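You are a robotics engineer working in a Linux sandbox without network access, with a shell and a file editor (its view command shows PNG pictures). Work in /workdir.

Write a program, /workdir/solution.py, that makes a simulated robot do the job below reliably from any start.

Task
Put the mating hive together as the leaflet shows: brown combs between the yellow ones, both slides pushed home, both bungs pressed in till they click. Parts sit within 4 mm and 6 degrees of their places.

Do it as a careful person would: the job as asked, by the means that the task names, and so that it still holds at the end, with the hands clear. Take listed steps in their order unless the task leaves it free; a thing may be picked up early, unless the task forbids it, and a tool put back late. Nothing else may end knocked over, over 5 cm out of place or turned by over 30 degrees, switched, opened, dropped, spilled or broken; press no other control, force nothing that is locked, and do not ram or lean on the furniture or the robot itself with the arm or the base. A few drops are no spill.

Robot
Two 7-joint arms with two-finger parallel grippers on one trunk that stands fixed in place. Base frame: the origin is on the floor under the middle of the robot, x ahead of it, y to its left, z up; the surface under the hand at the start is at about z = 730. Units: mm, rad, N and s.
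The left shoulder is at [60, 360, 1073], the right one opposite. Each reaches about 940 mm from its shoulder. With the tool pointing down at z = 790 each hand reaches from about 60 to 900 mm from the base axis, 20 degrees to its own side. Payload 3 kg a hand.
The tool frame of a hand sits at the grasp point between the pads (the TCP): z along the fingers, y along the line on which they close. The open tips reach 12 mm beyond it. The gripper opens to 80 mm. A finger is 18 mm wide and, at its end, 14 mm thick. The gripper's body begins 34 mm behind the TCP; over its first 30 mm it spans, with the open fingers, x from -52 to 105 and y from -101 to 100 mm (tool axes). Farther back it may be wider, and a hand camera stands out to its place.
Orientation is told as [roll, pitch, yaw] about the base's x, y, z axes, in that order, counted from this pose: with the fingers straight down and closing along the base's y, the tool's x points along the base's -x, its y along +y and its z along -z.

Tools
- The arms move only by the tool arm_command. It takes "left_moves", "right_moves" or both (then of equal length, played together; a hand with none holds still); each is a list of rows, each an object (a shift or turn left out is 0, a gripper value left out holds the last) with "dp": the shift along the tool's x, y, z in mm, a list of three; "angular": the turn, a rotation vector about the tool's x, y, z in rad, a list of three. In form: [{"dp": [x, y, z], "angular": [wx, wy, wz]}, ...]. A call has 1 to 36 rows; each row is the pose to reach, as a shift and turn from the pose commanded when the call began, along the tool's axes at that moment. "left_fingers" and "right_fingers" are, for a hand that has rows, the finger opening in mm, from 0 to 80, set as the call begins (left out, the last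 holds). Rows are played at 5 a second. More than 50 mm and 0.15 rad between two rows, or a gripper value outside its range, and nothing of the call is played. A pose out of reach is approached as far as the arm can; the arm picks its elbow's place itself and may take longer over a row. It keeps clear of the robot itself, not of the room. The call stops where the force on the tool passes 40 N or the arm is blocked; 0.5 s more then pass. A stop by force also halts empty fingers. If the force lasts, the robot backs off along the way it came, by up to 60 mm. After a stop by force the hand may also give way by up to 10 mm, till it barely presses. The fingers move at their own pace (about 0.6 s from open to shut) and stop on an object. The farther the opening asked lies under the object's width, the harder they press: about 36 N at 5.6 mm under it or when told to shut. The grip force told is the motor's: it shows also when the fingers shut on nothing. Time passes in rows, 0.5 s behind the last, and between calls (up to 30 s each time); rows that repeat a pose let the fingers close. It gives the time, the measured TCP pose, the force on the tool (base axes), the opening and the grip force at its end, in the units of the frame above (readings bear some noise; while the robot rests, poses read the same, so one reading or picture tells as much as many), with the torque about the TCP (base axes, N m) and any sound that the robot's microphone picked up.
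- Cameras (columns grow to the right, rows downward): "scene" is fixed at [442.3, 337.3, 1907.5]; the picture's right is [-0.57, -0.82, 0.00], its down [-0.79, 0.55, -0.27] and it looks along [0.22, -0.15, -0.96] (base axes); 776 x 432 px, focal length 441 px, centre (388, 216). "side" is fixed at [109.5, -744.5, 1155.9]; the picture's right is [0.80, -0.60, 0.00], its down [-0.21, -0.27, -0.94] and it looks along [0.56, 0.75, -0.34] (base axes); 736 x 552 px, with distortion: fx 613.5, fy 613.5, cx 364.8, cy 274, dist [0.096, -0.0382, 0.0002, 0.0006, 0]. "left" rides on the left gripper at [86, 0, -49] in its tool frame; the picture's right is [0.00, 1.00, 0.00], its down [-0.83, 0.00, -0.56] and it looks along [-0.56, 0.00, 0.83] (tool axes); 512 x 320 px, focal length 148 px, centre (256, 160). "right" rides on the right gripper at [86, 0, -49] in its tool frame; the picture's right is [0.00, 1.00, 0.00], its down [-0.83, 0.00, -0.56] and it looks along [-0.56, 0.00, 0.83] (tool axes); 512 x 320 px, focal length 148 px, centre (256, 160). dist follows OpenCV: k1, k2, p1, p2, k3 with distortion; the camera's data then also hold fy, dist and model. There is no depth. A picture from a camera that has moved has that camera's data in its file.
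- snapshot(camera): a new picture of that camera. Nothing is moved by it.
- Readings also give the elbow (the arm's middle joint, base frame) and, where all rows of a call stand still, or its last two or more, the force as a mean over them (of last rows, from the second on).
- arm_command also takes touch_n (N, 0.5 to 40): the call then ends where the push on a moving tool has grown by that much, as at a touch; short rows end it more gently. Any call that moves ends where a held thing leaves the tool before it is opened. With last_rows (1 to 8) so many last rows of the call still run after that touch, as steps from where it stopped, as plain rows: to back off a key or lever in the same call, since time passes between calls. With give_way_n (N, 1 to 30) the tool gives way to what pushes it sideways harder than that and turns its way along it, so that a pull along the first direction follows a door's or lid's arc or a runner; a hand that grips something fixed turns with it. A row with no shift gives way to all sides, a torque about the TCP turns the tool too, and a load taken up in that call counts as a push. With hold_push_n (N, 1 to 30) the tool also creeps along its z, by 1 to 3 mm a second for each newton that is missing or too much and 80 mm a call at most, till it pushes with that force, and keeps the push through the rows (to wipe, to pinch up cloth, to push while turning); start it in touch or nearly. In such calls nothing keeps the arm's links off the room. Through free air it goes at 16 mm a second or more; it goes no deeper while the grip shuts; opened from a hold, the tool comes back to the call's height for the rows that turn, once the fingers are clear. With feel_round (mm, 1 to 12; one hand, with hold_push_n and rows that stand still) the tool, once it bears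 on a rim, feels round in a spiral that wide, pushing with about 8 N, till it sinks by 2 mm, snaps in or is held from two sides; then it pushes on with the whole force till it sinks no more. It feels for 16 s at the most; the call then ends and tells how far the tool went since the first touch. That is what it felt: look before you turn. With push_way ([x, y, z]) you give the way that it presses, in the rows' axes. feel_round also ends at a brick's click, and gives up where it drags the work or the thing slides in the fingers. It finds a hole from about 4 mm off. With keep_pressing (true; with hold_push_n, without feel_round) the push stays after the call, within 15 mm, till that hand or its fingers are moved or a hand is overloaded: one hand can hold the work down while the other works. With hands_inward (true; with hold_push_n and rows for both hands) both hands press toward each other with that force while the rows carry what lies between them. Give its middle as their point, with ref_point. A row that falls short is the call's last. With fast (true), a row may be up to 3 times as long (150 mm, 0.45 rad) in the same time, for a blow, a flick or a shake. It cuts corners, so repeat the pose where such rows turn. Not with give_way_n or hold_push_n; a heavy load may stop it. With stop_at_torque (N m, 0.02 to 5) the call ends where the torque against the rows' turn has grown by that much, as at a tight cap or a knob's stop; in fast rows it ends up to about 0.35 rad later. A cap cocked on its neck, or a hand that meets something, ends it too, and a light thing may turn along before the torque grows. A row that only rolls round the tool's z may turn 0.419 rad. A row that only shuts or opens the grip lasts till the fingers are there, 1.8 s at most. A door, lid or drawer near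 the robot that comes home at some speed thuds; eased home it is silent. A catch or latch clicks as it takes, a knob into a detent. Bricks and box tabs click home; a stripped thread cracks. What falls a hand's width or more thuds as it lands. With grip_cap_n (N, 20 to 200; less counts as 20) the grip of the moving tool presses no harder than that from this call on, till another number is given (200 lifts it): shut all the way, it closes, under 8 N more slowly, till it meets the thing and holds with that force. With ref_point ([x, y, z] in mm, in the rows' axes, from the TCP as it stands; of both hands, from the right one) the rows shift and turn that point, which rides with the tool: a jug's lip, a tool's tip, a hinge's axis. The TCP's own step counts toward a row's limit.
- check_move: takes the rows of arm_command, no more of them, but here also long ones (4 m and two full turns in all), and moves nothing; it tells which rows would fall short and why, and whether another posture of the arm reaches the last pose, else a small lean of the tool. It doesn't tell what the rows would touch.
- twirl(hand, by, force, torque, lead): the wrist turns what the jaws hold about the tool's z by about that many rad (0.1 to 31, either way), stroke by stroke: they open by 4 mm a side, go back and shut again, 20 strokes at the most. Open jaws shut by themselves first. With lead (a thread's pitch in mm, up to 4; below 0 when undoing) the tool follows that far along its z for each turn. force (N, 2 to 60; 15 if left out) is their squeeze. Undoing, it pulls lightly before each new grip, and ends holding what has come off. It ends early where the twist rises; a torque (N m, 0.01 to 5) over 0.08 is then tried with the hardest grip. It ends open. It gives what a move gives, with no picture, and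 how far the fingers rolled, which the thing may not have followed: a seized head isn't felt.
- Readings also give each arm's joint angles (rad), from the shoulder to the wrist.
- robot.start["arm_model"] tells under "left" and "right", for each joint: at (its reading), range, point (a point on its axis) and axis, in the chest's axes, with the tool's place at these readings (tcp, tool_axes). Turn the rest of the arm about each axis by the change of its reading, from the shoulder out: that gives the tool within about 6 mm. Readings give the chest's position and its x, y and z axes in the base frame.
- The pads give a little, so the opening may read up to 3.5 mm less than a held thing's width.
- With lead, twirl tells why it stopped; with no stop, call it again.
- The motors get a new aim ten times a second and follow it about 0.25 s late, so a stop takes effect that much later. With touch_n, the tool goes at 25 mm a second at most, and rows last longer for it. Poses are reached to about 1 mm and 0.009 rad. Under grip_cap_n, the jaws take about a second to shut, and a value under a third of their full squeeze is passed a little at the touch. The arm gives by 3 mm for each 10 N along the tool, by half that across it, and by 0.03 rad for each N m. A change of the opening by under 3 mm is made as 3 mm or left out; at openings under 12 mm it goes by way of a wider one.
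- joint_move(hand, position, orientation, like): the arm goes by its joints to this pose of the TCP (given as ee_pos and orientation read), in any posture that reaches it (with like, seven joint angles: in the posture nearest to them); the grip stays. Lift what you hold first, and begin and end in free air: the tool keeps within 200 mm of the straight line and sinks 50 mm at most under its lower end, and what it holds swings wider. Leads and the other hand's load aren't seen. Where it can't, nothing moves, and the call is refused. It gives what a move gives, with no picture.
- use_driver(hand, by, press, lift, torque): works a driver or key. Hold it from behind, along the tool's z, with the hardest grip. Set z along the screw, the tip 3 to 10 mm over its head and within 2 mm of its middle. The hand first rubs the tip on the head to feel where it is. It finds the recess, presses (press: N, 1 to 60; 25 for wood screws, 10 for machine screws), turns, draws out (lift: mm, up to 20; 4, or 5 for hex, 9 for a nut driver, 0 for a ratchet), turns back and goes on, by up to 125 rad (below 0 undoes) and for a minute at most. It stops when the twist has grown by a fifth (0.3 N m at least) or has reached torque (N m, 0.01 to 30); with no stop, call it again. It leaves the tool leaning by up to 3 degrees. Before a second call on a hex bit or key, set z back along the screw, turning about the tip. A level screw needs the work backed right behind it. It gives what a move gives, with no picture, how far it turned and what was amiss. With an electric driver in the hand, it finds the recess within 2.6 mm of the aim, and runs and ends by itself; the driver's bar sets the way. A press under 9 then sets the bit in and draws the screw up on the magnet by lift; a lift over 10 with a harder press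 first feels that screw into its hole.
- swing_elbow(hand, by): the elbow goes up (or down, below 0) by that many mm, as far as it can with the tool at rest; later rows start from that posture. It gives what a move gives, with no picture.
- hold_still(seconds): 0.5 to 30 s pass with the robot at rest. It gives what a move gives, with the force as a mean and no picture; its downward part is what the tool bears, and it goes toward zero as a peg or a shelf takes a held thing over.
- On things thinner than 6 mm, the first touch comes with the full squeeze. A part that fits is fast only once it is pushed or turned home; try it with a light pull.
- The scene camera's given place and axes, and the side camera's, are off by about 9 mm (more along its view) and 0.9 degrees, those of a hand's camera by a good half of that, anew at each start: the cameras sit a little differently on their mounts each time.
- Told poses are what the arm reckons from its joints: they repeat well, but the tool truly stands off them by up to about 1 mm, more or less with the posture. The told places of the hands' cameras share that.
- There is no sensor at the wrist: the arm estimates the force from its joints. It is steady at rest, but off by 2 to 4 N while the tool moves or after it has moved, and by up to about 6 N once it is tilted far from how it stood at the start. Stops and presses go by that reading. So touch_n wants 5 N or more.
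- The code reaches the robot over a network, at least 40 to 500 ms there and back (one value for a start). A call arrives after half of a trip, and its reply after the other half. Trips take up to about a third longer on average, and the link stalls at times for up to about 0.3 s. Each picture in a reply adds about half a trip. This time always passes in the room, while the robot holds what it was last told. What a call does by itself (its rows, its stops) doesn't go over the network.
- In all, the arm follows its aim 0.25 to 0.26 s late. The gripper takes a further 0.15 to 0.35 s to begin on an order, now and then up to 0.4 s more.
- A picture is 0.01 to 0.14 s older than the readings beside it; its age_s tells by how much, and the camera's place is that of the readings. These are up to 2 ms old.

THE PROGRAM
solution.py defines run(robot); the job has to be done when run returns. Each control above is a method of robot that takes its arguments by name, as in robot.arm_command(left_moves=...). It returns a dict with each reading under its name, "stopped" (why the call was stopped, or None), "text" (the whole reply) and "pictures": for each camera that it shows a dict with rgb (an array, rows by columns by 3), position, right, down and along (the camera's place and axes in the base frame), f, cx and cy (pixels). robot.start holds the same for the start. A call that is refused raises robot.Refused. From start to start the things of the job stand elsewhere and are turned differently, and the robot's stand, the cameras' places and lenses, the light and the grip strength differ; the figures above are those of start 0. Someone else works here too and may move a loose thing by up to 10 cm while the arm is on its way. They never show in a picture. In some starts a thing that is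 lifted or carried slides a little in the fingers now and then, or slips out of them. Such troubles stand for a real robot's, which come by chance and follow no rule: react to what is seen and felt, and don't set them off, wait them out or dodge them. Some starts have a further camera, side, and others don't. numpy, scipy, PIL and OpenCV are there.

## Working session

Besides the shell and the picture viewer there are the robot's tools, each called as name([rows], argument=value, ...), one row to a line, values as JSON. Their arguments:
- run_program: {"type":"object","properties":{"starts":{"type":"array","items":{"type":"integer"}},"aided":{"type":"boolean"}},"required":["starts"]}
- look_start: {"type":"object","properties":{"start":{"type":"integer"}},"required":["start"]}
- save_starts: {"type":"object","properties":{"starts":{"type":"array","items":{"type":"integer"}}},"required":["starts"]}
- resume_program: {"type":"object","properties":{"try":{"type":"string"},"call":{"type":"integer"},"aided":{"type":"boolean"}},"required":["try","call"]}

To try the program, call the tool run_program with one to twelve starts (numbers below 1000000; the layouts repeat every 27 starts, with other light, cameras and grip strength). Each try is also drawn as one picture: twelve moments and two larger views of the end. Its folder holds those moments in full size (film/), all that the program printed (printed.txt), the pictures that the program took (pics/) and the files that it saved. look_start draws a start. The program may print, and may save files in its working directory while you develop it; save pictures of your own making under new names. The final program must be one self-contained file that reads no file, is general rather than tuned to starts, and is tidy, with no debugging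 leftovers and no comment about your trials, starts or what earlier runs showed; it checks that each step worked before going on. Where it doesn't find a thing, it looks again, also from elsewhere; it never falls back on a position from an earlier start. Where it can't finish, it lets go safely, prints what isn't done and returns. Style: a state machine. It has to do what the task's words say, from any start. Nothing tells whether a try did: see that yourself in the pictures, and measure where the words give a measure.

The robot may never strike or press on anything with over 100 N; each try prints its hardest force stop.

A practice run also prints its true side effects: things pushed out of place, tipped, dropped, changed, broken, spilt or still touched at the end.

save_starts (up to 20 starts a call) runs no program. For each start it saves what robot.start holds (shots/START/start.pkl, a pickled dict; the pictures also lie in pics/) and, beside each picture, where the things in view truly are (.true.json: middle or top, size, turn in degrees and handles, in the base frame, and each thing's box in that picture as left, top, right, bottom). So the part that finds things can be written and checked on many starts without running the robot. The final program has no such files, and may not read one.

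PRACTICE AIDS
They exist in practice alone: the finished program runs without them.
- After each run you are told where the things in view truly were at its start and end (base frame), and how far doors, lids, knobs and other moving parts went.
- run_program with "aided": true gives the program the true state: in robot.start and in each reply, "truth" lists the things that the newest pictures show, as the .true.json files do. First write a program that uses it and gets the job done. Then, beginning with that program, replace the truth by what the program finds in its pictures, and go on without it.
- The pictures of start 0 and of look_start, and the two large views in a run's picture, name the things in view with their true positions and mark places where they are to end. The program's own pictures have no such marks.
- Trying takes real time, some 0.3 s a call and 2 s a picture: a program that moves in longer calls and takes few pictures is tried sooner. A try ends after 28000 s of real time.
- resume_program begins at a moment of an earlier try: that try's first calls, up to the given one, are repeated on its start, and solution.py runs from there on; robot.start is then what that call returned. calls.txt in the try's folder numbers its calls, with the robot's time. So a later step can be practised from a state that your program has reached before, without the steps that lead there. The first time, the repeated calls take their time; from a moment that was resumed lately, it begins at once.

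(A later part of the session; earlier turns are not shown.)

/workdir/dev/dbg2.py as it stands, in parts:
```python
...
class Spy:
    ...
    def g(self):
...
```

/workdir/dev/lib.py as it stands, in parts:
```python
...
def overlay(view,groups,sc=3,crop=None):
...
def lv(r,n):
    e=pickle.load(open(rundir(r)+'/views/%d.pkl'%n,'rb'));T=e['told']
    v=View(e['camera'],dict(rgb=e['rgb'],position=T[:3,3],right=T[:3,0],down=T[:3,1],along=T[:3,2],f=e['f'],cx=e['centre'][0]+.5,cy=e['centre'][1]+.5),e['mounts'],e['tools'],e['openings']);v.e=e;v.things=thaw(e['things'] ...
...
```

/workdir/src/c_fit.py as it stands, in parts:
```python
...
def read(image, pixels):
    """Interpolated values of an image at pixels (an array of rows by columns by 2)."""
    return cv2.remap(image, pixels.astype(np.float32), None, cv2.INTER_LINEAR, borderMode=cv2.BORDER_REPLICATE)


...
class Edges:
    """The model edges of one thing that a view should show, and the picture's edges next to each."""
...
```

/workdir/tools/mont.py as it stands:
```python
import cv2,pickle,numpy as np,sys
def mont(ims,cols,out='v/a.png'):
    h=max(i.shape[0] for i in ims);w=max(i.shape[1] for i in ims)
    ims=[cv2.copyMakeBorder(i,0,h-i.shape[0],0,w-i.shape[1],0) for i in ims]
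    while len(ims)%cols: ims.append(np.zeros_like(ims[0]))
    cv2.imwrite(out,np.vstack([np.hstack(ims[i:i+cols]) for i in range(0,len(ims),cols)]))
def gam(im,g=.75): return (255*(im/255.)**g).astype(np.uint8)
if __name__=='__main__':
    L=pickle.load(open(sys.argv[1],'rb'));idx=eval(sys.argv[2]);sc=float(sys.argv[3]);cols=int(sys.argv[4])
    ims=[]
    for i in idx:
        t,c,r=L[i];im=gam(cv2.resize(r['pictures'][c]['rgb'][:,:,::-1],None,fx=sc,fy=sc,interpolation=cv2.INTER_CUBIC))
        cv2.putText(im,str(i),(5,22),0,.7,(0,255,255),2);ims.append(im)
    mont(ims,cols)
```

```bash
cd /workdir && cat src/c_fit.py; cat dev/lib.py; ls dev
```

```text
# -------------------------------------------------------------------- seeing

class View:
    """One picture, its camera, and where the hands were when it was taken."""

    def __init__(self, camera, picture, mounts, tools, openings):
        self.camera, self.mounts, self.tools, self.openings = camera, mounts, tools, openings
        self.rgb = cv2.GaussianBlur(np.asarray(picture["rgb"], np.float32), (0, 0), 0.5)
        self.told = frame(picture["position"], np.array([picture[k] for k in ("right", "down", "along")]).T)
        self.f, self.centre = picture["f"], np.array([picture["cx"], picture["cy"]]) - 0.5
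        self.size = np.array(self.rgb.shape[1::-1])

    @property
    def pose(self):
        return self.told @ self.mounts[self.camera]

    def project(self, points):
        """Pixels of base-frame points, and which of them lie in the picture."""
        local = apply(inverse(self.pose), points)
        pixels = local[..., :2] / np.maximum(local[..., 2:], 1) * self.f + self.centre
        return pixels, (local[..., 2] > 15) & ((pixels > 3) & (pixels < self.size - 4)).all(-1)

    def rays(self, pixels):
        return unit(np.c_[(pixels - self.centre) / self.f, np.ones(len(pixels))] @ self.pose[:3, :3].T)

    def place(self, thing):
        return self.tools[thing.hand] @ thing.pose if thing.hand else thing.pose

    def cast(self, things, pixels):
        """Range, colour and surface normal that the models predict at these pixels."""
        origin, ways = self.pose[:3, 3], self.rays(pixels)
        reach = (TABLE - origin[2]) / np.minimum(ways[:, 2], -1e-6)
        ground = origin + ways * reach[:, None]
        bench = (abs(ground[:, 0] - 900) < 360) & (abs(ground[:, 1]) < 560)
        colour, normal = np.where(bench, COLOURS.index("table"), COLOURS.index("any")), np.tile(UP, (len(ways), 1))
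        reach += 10
        bodies = [(thing.shape, self.place(thing)) for thing in things]
        for hand in HANDS:
            bodies += hand_bodies(self.tools[hand], self.openings[hand], hand != self.camera)
        for shape, pose in bodies:
            t, face = shape.cast(apply(inverse(pose), origin), ways @ pose[:3, :3])
            hit = t < reach
            reach[hit], colour[hit] = t[hit], shape.colours[shape.owner[face[hit]]]
            normal[hit] = shape.planes[face[hit], :3] @ pose[:3, :3].T
        return reach, colour, normal

    @cached_property
    def masks(self):
        """For each pixel: whether no hand hides it, and whether the bench lies behind it."""
        coarse = np.stack(np.meshgrid(*(np.arange(1.5, n, 4) for n in self.size)), -1)
        colour = self.cast([], coarse.reshape(-1, 2))[1].reshape(coarse.shape[:2])
        free = cv2.erode((colour != ROBOT).astype(np.float32), np.ones((3, 3)))
        return [cv2.resize(mask, tuple(self.size), interpolation=cv2.INTER_NEAREST) for mask in (free, free * (colour == 0))]

    @cached_property
    def logs(self):
        """Each pixel's colour against the bench's, in the terms of the paints."""
        logs = np.log(self.rgb + 6) @ TO_PAINT.astype(np.float32)
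        bench = cv2.blur(logs, (2, 2))[2::4, 2::4][self.masks[1][2::4, 2::4] > 0]
        typical = np.array([4.2, 0.46, -0.47])
        for width in (0.15, 0.08, 0.05, 0.05):
            weight = np.exp(-0.5 * (((bench - typical) / [6 * width, width, 1.5 * width]) ** 2).sum(1))
            typical = (weight @ bench + typical) / (weight.sum() + 1)
        return logs - typical.astype(np.float32)

    @cached_property
    def paints(self):
        """For each pixel: how likely each paint is, and last its brightness."""
        odds = [np.exp(-0.5 * (((self.logs - np.float32(mean)) / np.float32(spread)) ** 2).sum(2))
                for mean, spread in PAINTS.values()]
        rivals = sum(odds[:COLOURS.index("brown")]) + 0.01
        return [np.minimum(layer / rivals, 1) for layer in odds] + [self.logs[..., 0].copy()]


def read(image, pixels):
    """Interpolated values of an image at pixels (an array of rows by columns by 2)."""
    return cv2.remap(image, pixels.astype(np.float32), None, cv2.INTER_LINEAR, borderMode=cv2.BORDER_REPLICATE)


def hue_weighted(contrast):
    """Shade changes brightness but hardly the hue, so the hue counts for more."""
    grey = contrast.mean(-1, keepdims=True)
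    return grey + 2.5 * (contrast - grey)


class Edges:
    """The model edges of one thing that a view should show, and the picture's edges next to each."""

    def __init__(self, view, thing, things, span):
        self.view, self.thing = view, thing
        shape, pose, eye = thing.shape, view.place(thing), view.pose[:3, 3]
        points = apply(pose, shape.edge_points)
        pixels, inside = view.project(points)
        along = view.project(apply(pose, shape.edge_points + 0.1 * shape.edge_ways))[0] - pixels
        facing = np.einsum("nkj,nj->nk", shape.edge_sides, apply(inverse(pose), eye) - shape.edge_points) > 0
        sharp = (shape.edge_sides[:, 0] * shape.edge_sides[:, 1]).sum(1) < 0.85
        pitch = np.linalg.norm(along, axis=1) * 10 * shape.spacing
        index = np.flatnonzero(inside & facing.any(1) & (sharp | ~facing.all(1)) & (shape.edge_lots * 3 < pitch))
        across = unit(along[index]) @ np.array([[0, 1], [-1, 0]])
        pixels = pixels[index]
        reach, colour, normal = view.cast(things, np.vstack([pixels - 0.8 * across, pixels + 0.8 * across, pixels]))
        reach, colour, normal = reach.reshape(3, -1), colour.reshape(3, -1), normal.reshape(3, -1, 3)
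        depth = np.linalg.norm(points[index] - eye, axis=1)
        differ = (colour[0] != colour[1]) | ((normal[0] * normal[1]).sum(1) < 0.85)
        keep = (reach[2] > depth - 1.0) & (reach[:2].max(0) > depth - 8) & differ & (colour != ROBOT).all(0)
        self.index, self.across, self.pixels = index[keep], across[keep], pixels[keep]
        self.points, self.colours = shape.edge_points[self.index], colour[:2, keep]
        self.trust = np.where(self.colours[0] != self.colours[1], 1.0, 0.5)
        if len(self.index):
            self._search(span)

    def _search(self, span):
        steps = np.arange(-span - 1.5, span + 1.6, 0.5)
        line = self.pixels[:, None] + steps[:, None] * self.across[:, None]
        along = (self.across @ np.array([[0, -1], [1, 0]]))[:, None]
        profile = sum(read(self.view.rgb, line + k * along) for k in (-1, 0, 1)) / 3
        rise = profile[:, 4:] + profile[:, 3:-1] - profile[:, 1:-3] - profile[:, :-4]
        contrast = hue_weighted(rise / (2 * profile.mean(1, keepdims=True) + 30))
        strength = np.linalg.norm(contrast, axis=2)
        expected = hue_weighted(TINTS[self.colours[1]] - TINTS[self.colours[0]])
        known = np.nan_to_num(np.linalg.norm(expected, axis=1)) > 0.2
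        agree = np.einsum("nsc,nc->ns", unit(contrast), unit(np.nan_to_num(expected)))
        merit = strength / (strength + 0.15) * np.where(known[:, None], np.clip(0.55 + agree, 0.08, 1), 0.8)
        before, here, after = strength[:, :-2], strength[:, 1:-1], strength[:, 2:]
        merit = np.where((here > before) & (here >= after) & (here > 0.04), merit[:, 1:-1], 0)
        place = steps[3:-3] + 0.25 * np.clip((before - after) / np.minimum(before - 2 * here + after, -1e-9), -1, 1)
        best = np.argsort(-merit, axis=1)[:, :5]
        self.merits, self.offsets = np.take_along_axis(merit, best, 1), np.take_along_axis(place, best, 1)

    def pull(self, blur):
        """How far each model edge should move across itself (px), how sure that is, and its slopes."""
        view, thing = self.view, self.thing
        to_camera = inverse(view.pose) @ view.place(thing)
        local = apply(to_camera, self.points)
        pixels = local[:, :2] / local[:, 2:] * view.f + view.centre
        misses = self.offsets - ((pixels - self.pixels) * self.across).sum(1, keepdims=True)
        odds = self.merits ** 2 * np.exp(-0.5 * (misses / blur) ** 2)
        total = odds.sum(1)
        miss = (odds * misses).sum(1) / (total + 1e-12)
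        slope = np.c_[self.across, -(self.across * local[:, :2]).sum(1) / local[:, 2]] * view.f / local[:, 2:]
        own = slope @ to_camera[:3, :3]
        by_pose = np.c_[own, np.cross(self.points - thing.shape.middle, own)]
        return miss, self.trust * total / (total + 0.12), by_pose, -np.c_[slope, np.cross(local, slope)]


class Pads(Edges):
    """The outlines of a hand's black pads in its own camera: they tell how that camera sits on its mount."""

    def __init__(self, view, span):
        self.view, self.thing = view, Thing("bung", view.tools[view.camera])
        outline = PAD_OUTLINE + [0, view.openings[view.camera] / 2, 0]
        ends = np.array([(a * flip, b * flip) for flip in ((1, 1, 1), (1, -1, 1)) for a, b in zip(outline, outline[1:])])
        self.points = np.vstack(np.linspace(ends[:, 0], ends[:, 1], 11)[2:-2])
        self.index, self.pixels = np.arange(len(self.points)), view.project(apply(self.thing.pose, self.points))[0]
        along = np.diff(view.project(apply(self.thing.pose, ends))[0], axis=1)[:, 0]
        self.across = np.tile(unit(along) @ np.array([[0, 1], [-1, 0]]), (7, 1))
        self.colours, self.trust = np.full((2, len(self.points)), ROBOT), 1.0
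        self._search(span)


def stiffness(pose, shift_spread, turn_spread):
    """A prior on a pose, in its own axes, from spreads (mm, degrees) along and about the outer axes."""
    axes = np.kron(np.eye(2), pose[:3, :3])
    spread = np.r_[np.broadcast_to(shift_spread, 3), np.radians(np.broadcast_to(turn_spread, 3))]
    return axes.T @ np.diag(spread ** -2.0) @ axes


def fit(priors, views, things, spans=(6, 3, 2), cameras=(), pads=False):
    """Moves the things in priors (thing: stiffness), and the named cameras' mounts, onto the pictures' edges."""
    loose = list(priors)
    centres = [shift(*thing.shape.middle) for thing in loose]
    anchors = [inverse(thing.pose @ centre) for thing, centre in zip(loose, centres)]
    slot = {key: slice(6 * k, 6 * k + 6) for k, key in enumerate(loose + list(cameras))}
    mounts = views[0].mounts
    for span in spans:
        groups = [Edges(view, thing, things, span) for view in views for thing in loose]
        groups = [group for group in groups if len(group.index)] + [Pads(view, span) for view in views if pads]
        for blur in np.geomspace(span / 2, max(span / 5, 0.6), 6):
            A, b = np.zeros((6 * len(slot), 6 * len(slot))), np.zeros(6 * len(slot))
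            for thing, anchor, centre in zip(loose, anchors, centres):
                A[slot[thing], slot[thing]] = priors[thing]
                b[slot[thing]] = -priors[thing] @ untwist(anchor @ thing.pose @ centre)
            for camera in cameras:
                A[slot[camera], slot[camera]] = stiffness(np.eye(4), 5, 0.6)
                b[slot[camera]] = -A[slot[camera], slot[camera]] @ untwist(mounts[camera])
            for group in groups:
                miss, weight, *slopes = group.pull(blur)
                free = {key: part for key, part in zip((group.thing, group.view.camera), slopes) if key in slot}
                slopes, where = np.hstack(list(free.values())), np.r_[tuple(slot[key] for key in free)]
                weighted = slopes.T * weight / (2 * blur) ** 2
                A[np.ix_(where, where)] += weighted @ slopes
                b[where] += weighted @ miss
            step = np.linalg.solve(A, b)
            for thing, centre in zip(loose, centres):
                thing.pose = thing.pose @ centre @ twist(step[slot[thing]]) @ inverse(centre)
            for camera in cameras:
                mounts[camera] = mounts[camera] @ twist(step[slot[camera]])
    for thing in loose:
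        grade(thing, [group for group in groups if group.thing is thing])


def grade(thing, groups):
    """Notes how many of a thing's edges should show, what share of them does, that share for the worst direction,
    and how many millimetres a pixel covers there."""
    expected, met = np.zeros((2, 3, 3))
    sharpness = 1e-6
    for group in groups:
        _, weight, slopes, _ = group.pull(0.8)
        ways = unit(slopes[:, :3])
        expected += ways.T * group.trust @ ways
        met += ways.T * weight @ ways
        sharpness += weight @ (slopes[:, :3] ** 2).sum(1)
    thing.seen = np.trace(expected)
    thing.match = np.trace(met) / max(thing.seen, 8)
    thing.grain = np.sqrt(np.trace(met) / sharpness)
    thing.weakest = np.linalg.eigvals(np.linalg.solve(expected + 6 * np.eye(3), met + 3 * np.eye(3))).real.min()
import sys,pickle,time,glob,json,os
sys.path.insert(0,'/workdir/tools')
for _f in sorted(glob.glob('/workdir/src/[a-y]*.py')): exec(compile(open(_f).read(),_f,'exec'))
from mont import mont,gam
def fmt(T): return '(%.1f %.1f %.1f y%.1f l%.1f)'%(*T[:3,3],yaw_of(T),lean_of(T))
KIND={'hive body':'body','floor slide':'floor','entrance slide':'gate','queen grid':'grid','syrup feeder':'feeder','foundation frame':'foundation','comb frame':'comb','crown board':'crown','hive roof':'roof','cork bung':'bung','slotted block':'block','frame rack':'rack'}
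def from_truth(L):
    out=[]
    for t in L:
        if t['name'] not in KIND: continue
        k=KIND[t['name']];R=turn('z',t['yaw'])@turn('y',-t['tilt'] if k=='gate' and t['tilt']<5 else t['tilt'] if k=='grid' else 0)
        if k=='gate' and t['tilt']>5: R=turn('z',t['yaw'])@turn('y',t['tilt']*(1 if t['tilt']>80 else -1))
        out.append(Thing(k,shift(*t['centre'])@R@shift(*-SHAPES[k].middle)))
    return out
def truth(s):
    T={}
    for f in sorted(glob.glob(f'/workdir/shots/{s%27}/pics/*.true.json')):
        for t in json.load(open(f))['things']: T[(t['name'],tuple(t['centre']))]=t
    return from_truth(T.values())
def load_views(path,keep_mounts=False):
    L=pickle.load(open(path,'rb'));m={c:np.eye(4) for c in HANDS+('scene',)};V=[]
    for e in L:
        T=e['told'];v=View(e['camera'],dict(rgb=e['rgb'],position=T[:3,3],right=T[:3,0],down=T[:3,1],along=T[:3,2],f=e['f'],cx=e['centre'][0]+.5,cy=e['centre'][1]+.5),e['mounts'] if keep_mounts else m,e['tools'],e['openings']);v.e=e;V.append(v)
    return V
def start_views(s):
    st=pickle.load(open(f'/workdir/shots/{s}/start.pkl','rb'))
    class R: start=st
    a=Arms(R)
    return [View(c,st['pictures'][c],a.mounts,{h:a.tool(h) for h in HANDS},{h:80 for h in HANDS}) for c in('left','right','scene')]
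def overlay(view,groups,sc=3,crop=None):
    im=gam(cv2.resize(np.clip(view.rgb,0,255).astype('u1')[:,:,::-1],None,fx=sc,fy=sc,interpolation=cv2.INTER_CUBIC))
    allp=[]
    for g in groups:
        if g.view is not view: continue
        px=view.project(apply(view.place(g.thing),g.points))[0];w=g.pull(.8)[1]/g.trust;allp.append(px)
        for p,a in zip(px,w): cv2.circle(im,tuple(np.round(((p+.5)*sc-.5)*16).astype(int)),12,(0,255,0) if a>.4 else (255,0,255),-1,cv2.LINE_AA,4)
    if crop and allp:
        p=np.vstack(allp);a=np.maximum(p.min(0)-crop,0)*sc;b=(p.max(0)+crop)*sc;im=im[int(a[1]):int(b[1]),int(a[0]):int(b[0])]
    return im
def draw(view,things,sc=2,crop=None):
    G=[Edges(view,t,things,2) for t in things];return overlay(view,[g for g in G if len(g.index)],sc,crop)
def thaw(L):
    th=[Thing(k,p,r) for k,p,r,_,_ in L]
    for t,e in zip(th,L): t.host=None if e[3] is None else th[e[3]];t.hand=e[4]
    return th
def rundir(r): return glob.glob('/workdir/runs/%s*'%r)[0] if not os.path.isdir('/workdir/runs/'+r) else '/workdir/runs/'+r
def lv(r,n):
    e=pickle.load(open(rundir(r)+'/views/%d.pkl'%n,'rb'));T=e['told']
    v=View(e['camera'],dict(rgb=e['rgb'],position=T[:3,3],right=T[:3,0],down=T[:3,1],along=T[:3,2],f=e['f'],cx=e['centre'][0]+.5,cy=e['centre'][1]+.5),e['mounts'],e['tools'],e['openings']);v.e=e;v.things=thaw(e['things']);v.n=n;return v
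def job_at(r,n):
    S=pickle.load(open(rundir(r)+'/state/%d.pkl'%n,'rb'));J=Job.__new__(Job);J.bench=Bench();th=J.bench.things=thaw(S['things']);J.steps=leaflet()
    for s,(i,done),c in zip(J.steps,S['steps'],S['clicked']):s.thing=None if i is None else th[i];s.done=done;s.clicked=c
    class A: reply=dict(clock=0)
    J.arms=A;J.step=J.next_step();return J
Planner.edge=511.
base0.py
cal.py
cal2.py
calruns.pkl
cases.py
cases2.py
col.py
col2.py
dbg.py
dbg2.py
dims.py
drops.py
e1.py
e2.py
e3.py
e4.py
ed.py
env.py
episodes.pkl
episodes.py
fitdims.py
good.pkl
hist.py
leaf.pkl
leaf.py
lg
lib.py
m1.py
p1.py
p2.py
p3.py
p4.py
p5.py
par
refine.py
rel.py
sd
show.py
slips.py
sm
sv.py
t_all.py
t_bung.py
t_crown.py
t_e.py
t_find.py
t_flat.py
t_fr.py
t_held.py
t_held2.py
t_hunt.py
t_job.py
t_none.py
t_pl.py
t_plan.py
t_pres.py
t_resc.py
t_st.py
t_sv.py
t_watch.py
t_watch2.py
t_why.py
tf
th
tj
tk
top.py
tp
tr
x1.py
x2.py
x3.py
x4.py
x5.py
x6.py
x7.py
x8.py
x9.py
xb.py
```

```bash
cd /workdir && dev/lg 043_start191 395 150
```

```text
CARRY [bung 1] #398 793s cpu122
     #399 795s r 8r  [692.0, -422.3, 777.4] F[2.3, -0.2, -2.4] op31.6  
     #400 802s r 30r  [729.1, 69.1, 903.2] F[1.0, -0.2, 2.1] op31.6  
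INSERT [bung 1] #400 802s cpu122
   see v[401, 402] bung(held) m0.70 w0.52 n31 g0.6 d[ 0.7 -0.2 -1.1] 0.2deg err[ 0.3 -0.3  0.1] yaw30/49 tilt0
   see v[401, 402] crown m0.72 w0.63 n195 g0.7 d[0.2 0.1 0.7] 0.3deg err[-0.6  0.3  1.3] yaw-90/90 tilt0
     #403 804s r 6r {touch_n: 9} [729.4, 70.5, 891.5] F[0.8, -0.8, -0.3] op31.6  
     #404 805s r 2r {touch_n: 9} [729.5, 70.5, 891.7] F[0.8, -0.9, -0.2] op31.6  
   see v[405, 406] bung(held) m0.71 w0.52 n30 g0.6 d[-0.  0. -0.] 0.0deg err[-0.3 -1.1  0.6] yaw29/49 tilt1
   see v[405, 406] crown m0.71 w0.61 n164 g0.6 d[ 0.6  0.1 -0.8] 0.4deg err[-0.1  0.4  0.5] yaw-89/90 tilt0
     #407 808s r 8r {touch_n: 8} [730.7, 71.1, 887.1] F[-0.3, -1.3, 2.9] op31.6  
   see v[408, 409] bung(held) m0.70 w0.54 n29 g0.6 d[-0.  0. -0.] 0.0deg err[-0.1 -0.5  0. ] yaw30/49 tilt0
   see v[408, 409] crown m0.71 w0.60 n160 g0.6 d[-0.1  0.3 -0.1] 0.3deg err[-0.2 -0.3  0.5] yaw-90/90 tilt0
     #410 810s r 9r {touch_n: 7} [730.9, 70.8, 885.7] F[0.4, -0.6, 0.0] op31.6 [stopped in row 7 (right hand): TOUCH] 
RELEASE [bung 1] #410 810s cpu122
     #411 812s r 4r {fingers: 56.0} [730.9, 70.8, 885.7] F[0.6, -0.4, -0.3] op55.8  
     #412 814s r 7r  [730.2, 69.8, 937.8] F[1.5, -1.7, -0.7] op55.8  
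PLAN [bung 1] #412 814s cpu122
PUSH [bung 1] #412 814s cpu122
     #414 824s l 18r {fingers: 0.0} [731.1, 70.8, 950.3] F[0.5, 1.1, -0.8] op0.0  
   see v[415, 416] body m0.79 w0.72 n201 g1.6 d[0.2 0.6 0. ] 0.1deg err[-0.5 -0.4  0.5] yaw-89/-90 tilt0
   see v[415, 416] crown m0.76 w0.71 n246 g1.1 d[-0.8 -0.2  0.2] 0.1deg err[-0.7  0.1  0.7] yaw-89/90 tilt0
   see v[415, 416] bung m0.68 w0.54 n35 g1.1 d[ 0.   1.  -0.5] 0.3deg err[-0.6  0.8  0.3] yaw30/49 tilt0
   miss bung out 5.4 aside 0.7 deg 0.2 False
     #417 827s l 13r {touch_n: 9} [730.4, 71.2, 904.3] F[-0.4, 2.3, 1.9] op0.0  
     #418 831s l 13r  [730.6, 70.8, 894.4] F[-5.8, 4.9, 16.3] op0.0  
     #419 833s l 11r  [730.7, 70.8, 889.6] F[-6.5, 6.4, 32.2] op0.0 [heard: snap] 
     #420 836s l 10r  [729.6, 71.2, 925.1] F[0.5, 1.1, -1.5] op0.0  
CHECK [bung 1] #420 836s cpu123
   see v[421, 422] body m0.79 w0.72 n225 g1.3 d[ 0.1 -0.2  0. ] 0.0deg err[-0.4  0.4  0.5] yaw-89/-90 tilt0
   see v[421, 422] crown m0.73 w0.63 n247 g1.0 d[-0.1 -0.2 -0.2] 0.1deg err[-0.6 -0.4  0.5] yaw-89/90 tilt0
   see v[421, 422] bung m0.66 w0.51 n33 g1.0 d[ 0.3  0.7 -0.4] 0.1deg err[-0.5  0.3  0.4] yaw30/49 tilt0
   miss bung out -0.4 aside 0.7 deg 0.2 True
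   miss bung out -0.4 aside 0.7 deg 0.2 True
CHOOSE [bung 1] #422 836s cpu123
PLAN [bung 2] #422 836s cpu123
   plan bung right (606.0 -466.5 730.0 y0.1 l0.0) -> (730.5 -89.4 855.4 y30.1 l0.1) grip [ 0.  0. 25.]  tilt 15
APPROACH [bung 2] #422 836s cpu123
     #424 845s r 16r {fingers: 56.0} [607.2, -465.4, 831.6] F[0.8, -0.8, -1.0] op55.8  
   see v[425, 426] bung m0.67 w0.51 n22 g1.1 d[-0.2 -0.3 -0. ] 0.0deg err[-0.2  0.2  0.2] yaw0/104 tilt0
GRIP [bung 2] #426 845s cpu123
     #427 848s r 6r  [607.3, -466.5, 790.3] F[0.0, -0.1, -0.3] op55.8  
   see v[428] bung m0.61 w0.50 n29 g0.8 d[-0.2 -0.4 -0. ] 0.0deg err[-0.3 -0.2  0.2] yaw0/104 tilt0
     #429 851s r 15r {touch_n: 9} [605.9, -468.0, 755.1] F[0.9, 0.2, 0.5] op55.8  
     #430 853s r 4r {fingers: 0.0} [605.9, -468.0, 755.1] F[0.9, 0.1, 0.5] op31.6  
CARRY [bung 2] #430 853s cpu123
     #431 856s r 8r  [605.8, -468.0, 776.9] F[1.0, -0.2, -0.2] op31.6  
     #432 861s r 24r  [729.3, -89.2, 901.2] F[-0.5, 0.1, 0.7] op31.6  
INSERT [bung 2] #432 861s cpu124
   see v[433, 434] bung(held) m0.74 w0.57 n24 g0.6 d[ 0.6 -0.3  0.4] 0.9deg err[-0.6 -0.7 -0.9] yaw30/134 tilt0
   see v[433, 434] crown m0.78 w0.72 n298 g0.8 d[0.2 0.2 0. ] 0.2deg err[-0.5 -0.2  0.5] yaw-89/90 tilt0
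     #435 863s r 6r {touch_n: 9} [730.1, -87.8, 890.8] F[-0.8, -1.0, -0.1] op31.6  
     #436 864s r 2r {touch_n: 9} [730.4, -88.2, 891.0] F[-0.6, -0.2, 0.6] op31.6  
   see v[437, 438] bung(held) m0.73 w0.58 n24 g0.6 d[-0.  0.  0.] 0.0deg err[-0.6 -0.9 -1.1] yaw30/134 tilt1
   see v[437, 438] crown m0.77 w0.71 n283 g0.7 d[-0.1  0.1 -0.1] 0.2deg err[-0.6 -0.1  0.4] yaw-89/90 tilt0
     #439 867s r 8r {touch_n: 8} [730.3, -88.2, 886.9] F[-1.0, -2.0, 3.0] op31.6  
   see v[440, 441] bung(held) m0.72 w0.56 n22 g0.6 d[ 0. -0.  0.] 0.0deg err[-0.7  0.  -0.2] yaw30/134 tilt1
   see v[440, 441] crown m0.77 w0.69 n274 g0.7 d[-0.3  0.3  0. ] 0.2deg err[-0.9  0.2  0.4] yaw-89/90 tilt0
     #442 870s r 9r {touch_n: 7} [730.4, -88.3, 885.8] F[-0.6, -1.7, 0.2] op31.6 [stopped in row 7 (right hand): TOUCH] 
RELEASE [bung 2] #442 870s cpu124
     #443 872s r 4r {fingers: 56.0} [729.4, -88.7, 885.6] F[-0.2, -1.9, 0.0] op55.6  
     #444 874s r 7r  [729.7, -87.3, 937.2] F[-0.6, 0.3, 1.6] op55.6  
PLAN [bung 2] #444 874s cpu124
PUSH [bung 2] #444 874s cpu124
     #445 878s r 19r {fingers: 0.0} [729.8, -89.4, 948.9] F[1.3, -0.3, 0.3] op0.0  
   see v[446, 447] body m0.71 w0.52 n188 g1.1 d[-0.1  0.1 -0. ] 0.1deg err[-0.5  0.4  0.5] yaw-89/-90 tilt0
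   see v[446, 447] crown m0.79 w0.72 n317 g0.9 d[-0.2  0.1 -0.6] 0.1deg err[-0.2  0.3 -0.2] yaw-90/90 tilt0
   see v[446, 447] bung m0.72 w0.54 n40 g1.0 d[-0.2  1.   0.2] 0.4deg err[-0.3  1.  -0.7] yaw29/134 tilt1
   miss bung out 5.3 aside 0.6 deg 0.9 False
     #448 882s r 13r {touch_n: 9} [728.6, -88.7, 903.2] F[0.9, -1.1, 0.3] op0.0  
     #449 886s r 13r  [729.1, -88.8, 894.5] F[-4.9, -3.0, 17.3] op0.0  
     #450 888s r 11r  [731.2, -88.2, 889.8] F[-11.0, -6.0, 33.4] op0.0 [heard: snap] 
     #451 891s r 10r  [728.4, -89.4, 921.4] F[0.1, -0.5, -1.1] op0.0  
CHECK [bung 2] #451 891s cpu124
   see v[452, 453] body m0.69 w0.51 n160 g1.0 d[ 0.9 -0.   0. ] 0.2deg err[ 0.4 -0.6  0.5] yaw-89/-90 tilt0
   see v[452, 453] crown m0.77 w0.68 n289 g0.8 d[-0.2  0.1  0.3] 0.2deg err[-0.5  0.4  0.1] yaw-90/90 tilt0
   see v[452, 453] bung m0.71 w0.54 n39 g0.9 d[-0.3  0.8 -0. ] 0.2deg err[-0.9  1.2  0.2] yaw30/134 tilt0
   miss bung out -0.0 aside 0.8 deg 0.7 True
   miss bung out -0.0 aside 0.8 deg 0.7 True
CHOOSE [bung 2] #453 891s cpu125
REVIEW [bung 2] #453 891s cpu125
   see v[456, 457] body m0.67 w0.52 n152 g1.6 d[-0.4  0.2 -0. ] 0.1deg err[ 0.  -0.4  0.5] yaw-89/-90 tilt0
   see v[456, 457] floor m0.75 w0.55 n164 g1.5 d[-1.1 -0.7 -0.1] 1.3deg err[0.3 0.1 0.3] yaw-89/-90 tilt0
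   miss floor out 0.9 aside 1.4 deg 1.3 True
   see v[456, 457] body m0.67 w0.52 n152 g1.6 d[-0.1  0.1  0. ] 0.0deg err[-0.1 -0.3  0.5] yaw-89/-90 tilt0
   see v[456, 457] crown m0.77 w0.72 n319 g1.1 d[0.4 0.1 0.2] 0.4deg err[-0.7  0.8  0.3] yaw-90/90 tilt0
   miss crown out 0.3 aside 1.0 deg 0.3 True
CHOOSE [bung 2] #457 895s cpu125
PLAN [roof] #457 895s cpu125
   plan PULL roof right (922.4 -359.2 730.0 y-155.4 l0.0) [ 922. -359.  819.] [-54.  25.   0.] tilt 36
PULL [roof] #457 895s cpu128
     #459 907s r 31r {fingers: 0.0} [918.6, -356.5, 921.3] F[0.2, -3.2, 1.6] op0.0  
   see v[460, 461] roof m0.77 w0.68 n334 g1.4 d[-0.1 -0.6  0. ] 0.1deg err[ 0.3  0.3 -0.4] yaw-155/-155 tilt0
     #462 910s r 10r  [921.8, -360.0, 845.2] F[1.7, -1.3, -0.3] op0.0  
     #463 914s r 24r {touch_n: 7} [921.9, -359.8, 835.1] F[1.8, -1.6, 1.2] op0.0 [stopped in row 15 (right hand): TOUCH] 
     #464 917s r 14r {hold_push_n: 12} [869.3, -334.3, 835.3] F[4.5, -3.7, 9.4] op0.0  
     #465 920s r 9r  [865.6, -332.0, 902.5] F[0.9, -1.0, 0.0] op0.0  
   see v[466, 467] roof m0.77 w0.68 n350 g1.4 d[11.8 -2.9 -0. ] 4.6deg err[ 0.5 -0.1 -0.4] yaw-150/-151 tilt0
PLAN [roof] #467 920s cpu128
   plan roof right (881.5 -337.1 730.0 y-150.7 l0.0) -> (730.9 -9.0 841.5 y-89.9 l0.0) grip [ 0.  0. 84.]  tilt 10
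APPROACH [roof] #467 920s cpu128
     #468 926s r 25r {fingers: 42.0} [881.8, -337.3, 883.5] F[1.1, -2.1, 1.5] op42.2  
   see v[469, 470] roof m0.79 w0.65 n292 g0.9 d[-0.3  0.5  0. ] 0.0deg err[ 0.2  0.4 -0.4] yaw-150/-151 tilt0
GRIP [roof] #470 926s cpu128
     #471 928s r 6r  [881.4, -336.5, 842.4] F[1.0, 0.4, -0.1] op42.2  
   see v[472] roof m0.79 w0.53 n228 g0.6 d[0.1 0.  0. ] 0.0deg err[ 0.2  0.5 -0.3] yaw-150/-151 tilt0
     #473 932s r 13r {touch_n: 9} [881.2, -336.8, 813.7] F[1.1, 0.3, -0.3] op42.2  
     #474 933s r 4r {fingers: 0.0} [881.4, -336.8, 813.8] F[-0.1, 0.0, 0.7] op18.0  
CARRY [roof] #474 933s cpu128
     #475 936s r 8r  [880.9, -336.7, 835.1] F[0.0, -1.1, -3.7] op18.0  
     #476 941s r 24r  [730.5, -9.0, 976.8] F[0.6, 0.5, -2.8] op18.0  
INSERT [roof] #476 941s cpu129
   see v[477, 478] roof(held) m0.66 w0.60 n307 g0.5 d[-0.4 -0.5 -0.7] 0.2deg err[-0.   1.2  0.4] yaw-89/-90 tilt0
   see v[477, 478] body m0.62 w0.51 n93 g3.9 d[-0. -0.  0.] 0.0deg err[-0.1 -0.3  0.5] yaw-89/-90 tilt0
     #479 945s r 9r {touch_n: 9} [730.5, -8.8, 949.9] F[1.3, -1.2, -2.5] op18.0  
     #480 946s r 2r {touch_n: 9} [729.6, -9.0, 950.1] F[1.2, -1.1, -2.7] op18.0  
   see v[481, 482] roof(held) m0.66 w0.61 n292 g0.5 d[-0.  0.  0.] 0.0deg err[ 0.1  1.2 -0.3] yaw-89/-90 tilt0
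   see v[481, 482] body m0.56 w0.47 n88 g3.7 d[-0.   0.1 -0. ] 0.0deg err[-0.2 -0.2  0.5] yaw-89/-90 tilt0
     #483 950s r 10r {touch_n: 8} [730.2, -8.5, 941.4] F[1.0, -0.5, -3.0] op18.0  
   see v[484, 485] roof(held) m0.66 w0.61 n281 g0.5 d[ 0.  0. -0.] 0.0deg err[0.7 0.7 0. ] yaw-89/-90 tilt0
   see v[484, 485] body m0.64 w0.51 n75 g3.8 d[  8.4 -10.7   0. ] 1.1deg err[  8.2 -10.9   0.5] yaw-90/-90 tilt0
     #486 954s r 6r {touch_n: 9} [737.7, -19.8, 942.4] F[0.6, -0.3, -2.2] op18.0  
   see v[487, 488] roof(held) m0.63 w0.59 n279 g0.5 d[ 0.  0. -0.] 0.0deg err[0.3 1.2 0. ] yaw-90/-91 tilt0
   see v[487, 488] body m0.55 w0.50 n86 g3.9 d[-0. -0. -0.] 0.0deg err[  8.2 -10.9   0.5] yaw-90/-90 tilt0
     #489 957s r 10r {touch_n: 8} [738.5, -19.7, 938.6] F[2.6, 0.0, 4.4] op18.0  
   see v[490, 491] roof(held) m0.63 w0.59 n280 g0.5 d[-0. -0.  0.] 0.0deg err[-0.   1.5  0.2] yaw-90/-91 tilt0
   see v[490, 491] body m0.63 w0.52 n95 g3.9 d[0. 0. 0.] 0.0deg err[  8.2 -10.9   0.5] yaw-90/-90 tilt0
     #492 960s r 3r {touch_n: 9} [738.0, -20.0, 938.7] F[1.6, -0.2, -0.4] op18.0  
   see v[493, 494] roof(held) m0.63 w0.59 n281 g0.5 d[ 0. -0.  0.] 0.0deg err[0.4 1.2 0.3] yaw-90/-91 tilt0
   see v[493, 494] body m0.63 w0.51 n97 g3.9 d[-0.  0.  0.] 0.0deg err[  8.2 -10.9   0.5] yaw-90/-90 tilt0
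     #495 962s r 3r {touch_n: 9} [738.8, -20.0, 941.6] F[0.0, -0.2, -3.3] op18.0  
   see v[496, 497] roof(held) m0.63 w0.59 n282 g0.5 d[-0.  0.  0.] 0.0deg err[0.2 1.2 0.2] yaw-91/-92 tilt0
   see v[496, 497] body m0.63 w0.51 n98 g3.9 d[ 0. -0. -0.] 0.0deg err[  8.2 -10.9   0.5] yaw-90/-90 tilt0
     #498 966s r 10r {touch_n: 8} [739.1, -19.9, 938.6] F[-0.6, -0.4, 1.5] op18.0 [stopped in row 8 (right hand): TOUCH] 
     #499 968s r 4r  [739.0, -19.8, 941.4] F[0.7, -1.4, -3.9] op18.0  
   see v[500, 501] roof(held) m0.63 w0.59 n281 g0.5 d[ 0. -0.  0.] 0.0deg err[0.4 1.4 0. ] yaw-91/-92 tilt0
   see v[500, 501] body m0.62 w0.51 n97 g3.9 d[0. 0. 0.] 0.0deg err[  8.2 -10.9   0.5] yaw-90/-90 tilt0
     #502 970s r 2r {touch_n: 9} [738.2, -21.4, 942.0] F[0.8, -0.6, -3.0] op18.0  
   see v[503, 504] roof(held) m0.64 w0.60 n280 g0.5 d[ 0. -0. -0.] 0.0deg err[0.7 0.6 0.6] yaw-90/-91 tilt0
   see v[503, 504] body m0.62 w0.52 n96 g3.9 d[ 0.  0. -0.] 0.0deg err[  8.2 -10.9   0.5] yaw-90/-90 tilt0
     #505 974s r 10r {touch_n: 8} [738.6, -21.8, 938.9] F[0.4, -0.8, -1.9] op18.0 [stopped in row 10 (right hand): TOUCH] 
     #506 976s r 4r  [738.6, -21.5, 941.3] F[1.6, -0.3, -3.0] op18.0  
   see v[507, 508] roof(held) m0.61 w0.57 n279 g0.6 d[0. 0. 0.] 0.0deg err[-0.   1.7  0.9] yaw-90/-91 tilt0
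   see v[507, 508] body m0.59 w0.52 n89 g3.9 d[-0.  0.  0.] 0.0deg err[  8.2 -10.9   0.5] yaw-90/-90 tilt0
     #509 977s r 3r {touch_n: 9} [738.9, -18.5, 942.4] F[1.7, -0.7, -2.6] op18.0  
   see v[510, 511] roof(held) m0.62 w0.59 n281 g0.5 d[-0. -0. -0.] 0.0deg err[0.3 0.7 0. ] yaw-90/-91 tilt0
   see v[510, 511] body m0.56 w0.50 n87 g3.9 d[-0.  0. -0.] 0.0deg err[  8.2 -10.9   0.5] yaw-90/-90 tilt0
     #512 980s r 10r {touch_n: 8} [738.8, -17.4, 938.6] F[1.5, -0.4, -1.9] op18.0 [stopped in row 9 (right hand): TOUCH] 
     #513 982s r 4r  [739.0, -17.8, 941.0] F[0.7, -0.2, -2.9] op18.0  
   see v[514, 515] roof(held) m0.61 w0.57 n284 g0.6 d[0. 0. 0.] 0.0deg err[0.4 0.4 0.6] yaw-90/-91 tilt0
```

```bash
cd /workdir && dev/lg 043_start191 690 1000 | grep -v "^     #" | awk '{print}' | cut -c1-150 | awk 'NR<75'
```

```text
RECOVER [roof] #696 1175s cpu176
   TRUE [(roof, [736.0, -18.0, 903.0], -91.0, 0)]
CARRY [roof] #698 1178s cpu176
INSERT [roof] #700 1186s cpu176
   see v[701, 702] roof(held) m0.69 w0.62 n211 g0.4 d[0.5 0.1 0.4] 0.1deg err[ 0.6  0.5 -0.2] yaw-150/-151 tilt0
RELEASE [roof] #704 1190s cpu176
CHECK [roof] #706 1194s cpu176
   see v[707, 708] roof m0.78 w0.59 n275 g0.7 d[ 0.2 -0.2 -0. ] 0.0deg err[-0.6  0.3 -0.3] yaw-150/-151 tilt0
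CHOOSE [roof] #708 1194s cpu176
REVIEW [roof] #708 1194s cpu176
   see v[710, 711] body m0.65 w0.39 n208 g1.6 d[-8.2 10.2 -0. ] 1.2deg err[ 0.  -0.7  0.5] yaw-89/-90 tilt0
   see v[710, 711] floor m0.74 w0.60 n169 g1.5 d[-1.2 -0.4  0.2] 1.2deg err[0.3 0.1 0.6] yaw-89/-90 tilt0
   miss floor out 1.0 aside 0.9 deg 1.2 True
   see v[710, 711] body m0.64 w0.47 n205 g1.3 d[-0. -0. -0.] 0.0deg err[-0.  -0.7  0.5] yaw-89/-90 tilt0
   see v[710, 711] crown m0.64 w0.26 n347 g1.1 d[0. 0. 0.] 0.0deg err[-7.6 11.4  0.3] yaw-89/89 tilt0
roof: the crown isnt where it was
RECOVER [roof] #711 1199s cpu179
   TRUE [(crown, [738.0, -20.0, 868.0], 89.0, 0), (roof, [882.0, -337.0, 775.0], -151.0, 0)]
SEARCH [roof] #712 1199s cpu179
   fallen v[716, 718, 720, 722] crown (737.9 -19.3 855.1 y-90.7 l0.2) m0.74 w0.72 p0.74 err[-0.1  0.6  0.1] yaw-90/89 tilt0 True
   miss floor out -0.0 aside 0.0 deg 0.0 True
   miss gate out -0.0 aside 0.0 deg 0.0 True
   miss grid out -0.0 aside 0.0 deg 0.0 True
   miss feeder out -0.0 aside 0.0 deg 0.0 True
   miss comb out -0.0 aside 0.0 deg 0.0 True
   miss comb out -0.0 aside 0.0 deg 0.0 True
   miss comb out -0.0 aside 0.0 deg 0.0 True
   miss foundation out -0.0 aside 0.0 deg 0.0 True
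   miss foundation out -0.0 aside 0.0 deg 0.0 True
   miss crown out inf aside inf deg inf False
   miss bung out -0.0 aside 0.0 deg 0.2 True
   miss bung out -0.0 aside 0.0 deg 0.2 True
   found crown (737.9 -19.3 855.1 y-90.7 l0.2) m0.74 w0.72 err[-0.1  0.6  0.1] yaw-90/89 tilt0
CHOOSE [roof] #722 1220s cpu197
PLAN [crown board] #722 1220s cpu197
   plan crown right (737.9 -19.3 855.1 y-90.7 l0.2) -> (731.0 -9.5 855.0 y-89.7 l0.0) grip [ 0.  0. 24.]  tilt 0
APPROACH [crown board] #722 1220s cpu197
   see v[724, 725] crown m0.77 w0.63 n204 g1.0 d[-0.3 -0.8 -0.1] 0.5deg err[-0.4 -0.2  0. ] yaw-90/89 tilt0
GRIP [crown board] #725 1242s cpu197
   see v[727] crown m0.79 w0.59 n133 g0.6 d[ 0.2 -0.9  0.6] 0.6deg err[-0.2 -1.1  0.6] yaw-90/89 tilt0
CARRY [crown board] #729 1250s cpu197
INSERT [crown board] #731 1254s cpu197
   see v[732, 733] crown(held) m0.64 w0.48 n182 g0.5 d[-0.9  0.1 -0.3] 0.5deg err[-0.7 -0.5  1.2] yaw-89/90 tilt0
   see v[732, 733] body m0.61 w0.52 n102 g3.7 d[ 0. -0.  0.] 0.0deg err[-0.  -0.7  0.5] yaw-89/-90 tilt0
   see v[736, 737] crown(held) m0.67 w0.50 n186 g0.5 d[ 0.  0. -0.] 0.0deg err[-0.1 -0.4  1.2] yaw-89/90 tilt1
   see v[736, 737] body m0.59 w0.52 n76 g3.8 d[ 0. -0.  0.] 0.0deg err[-0.  -0.7  0.5] yaw-89/-90 tilt0
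   see v[739, 740] crown(held) m0.67 w0.53 n188 g0.5 d[-0.  0.  0.] 0.0deg err[ 0.4 -0.4  1. ] yaw-89/90 tilt1
   see v[739, 740] body m0.61 w0.50 n103 g3.7 d[0. 0. 0.] 0.0deg err[-0.  -0.7  0.5] yaw-89/-90 tilt0
RELEASE [crown board] #741 1262s cpu197
CHECK [crown board] #743 1267s cpu197
   see v[744, 745] body m0.62 w0.51 n103 g3.7 d[0. 0. 0.] 0.0deg err[-0.  -0.7  0.5] yaw-89/-90 tilt0
   see v[744, 745] crown m0.78 w0.60 n180 g0.7 d[-0.1 -0.4 -0.4] 0.2deg err[-0.3 -0.5  0.5] yaw-89/90 tilt0
   miss crown out 0.5 aside 0.7 deg 0.4 True
   miss crown out 0.5 aside 0.7 deg 0.4 True
CHOOSE [crown board] #745 1267s cpu198
REVIEW [crown board] #745 1267s cpu198
   see v[747, 748] body m0.71 w0.58 n216 g1.4 d[0.  0.1 0. ] 0.1deg err[-0.  -0.7  0.5] yaw-89/-90 tilt0
   see v[747, 748] floor m0.74 w0.59 n166 g1.5 d[-1.5 -0.5 -0.1] 0.8deg err[-0.   0.   0.3] yaw-89/-90 tilt0
   miss floor out 1.4 aside 0.9 deg 0.8 True
   see v[747, 748] body m0.71 w0.58 n216 g1.4 d[0. 0. 0.] 0.0deg err[-0.  -0.6  0.5] yaw-89/-90 tilt0
   see v[747, 748] crown m0.78 w0.72 n323 g1.0 d[-0.6  0.8 -0.3] 0.2deg err[-0.9  0.4  0.2] yaw-89/90 tilt0
   miss crown out 0.2 aside 0.8 deg 0.3 True
CHOOSE [crown board] #748 1272s cpu198
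PLAN [roof] #748 1272s cpu198
   plan roof right (881.4 -336.7 730.0 y-150.7 l0.0) -> (731.1 -9.4 841.5 y-89.8 l0.0) grip [ 0.  0. 84.]  tilt 10
APPROACH [roof] #748 1272s cpu198
   see v[750, 751] roof m0.79 w0.65 n290 g0.9 d[-0.1  0.2 -0. ] 0.0deg err[-0.6  0.5 -0.4] yaw-150/-151 tilt0
GRIP [roof] #751 1277s cpu198
   see v[753] roof m0.79 w0.52 n228 g0.6 d[ 0.1 -0.1  0. ] 0.0deg err[-0.5  0.4 -0.3] yaw-150/-151 tilt0
CARRY [roof] #755 1285s cpu199
INSERT [roof] #757 1292s cpu199
   see v[758, 759] roof(held) m0.68 w0.61 n311 g0.5 d[-0.7 -0.2 -0.6] 0.2deg err[ 0.4  1.1 -0. ] yaw-90/-90 tilt0
   see v[758, 759] body m0.63 w0.52 n98 g3.9 d[-0.  0. -0.] 0.0deg err[-0.  -0.6  0.5] yaw-89/-90 tilt0
   see v[762, 763] roof(held) m0.65 w0.60 n295 g0.6 d[ 0. -0.  0.] 0.0deg err[ 0.5  0.9 -0.2] yaw-89/-90 tilt0
```

```bash
cd /workdir && cat > /tmp/v1.py <<'E'
exec(open('/workdir/dev/lib.py').read())
ims=[]
for r,n in (('043_start191',484),('043_start191',485),('043_start198',34),('043_start198',35)):
    v=lv(r,n);th=[t for t in v.things if t.kind in (('body',) if '191' in r else ('floor',))]
    G=[Edges(v,t,v.things,2) for t in th];im=overlay(v,[g for g in G if len(g.index)],2);ims.append(im)
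cv2.imwrite('/tmp/o.png',np.vstack([np.hstack(ims[:2]),np.hstack(ims[2:])]))
E
python /tmp/v1.py
```

```text
(no output)
```

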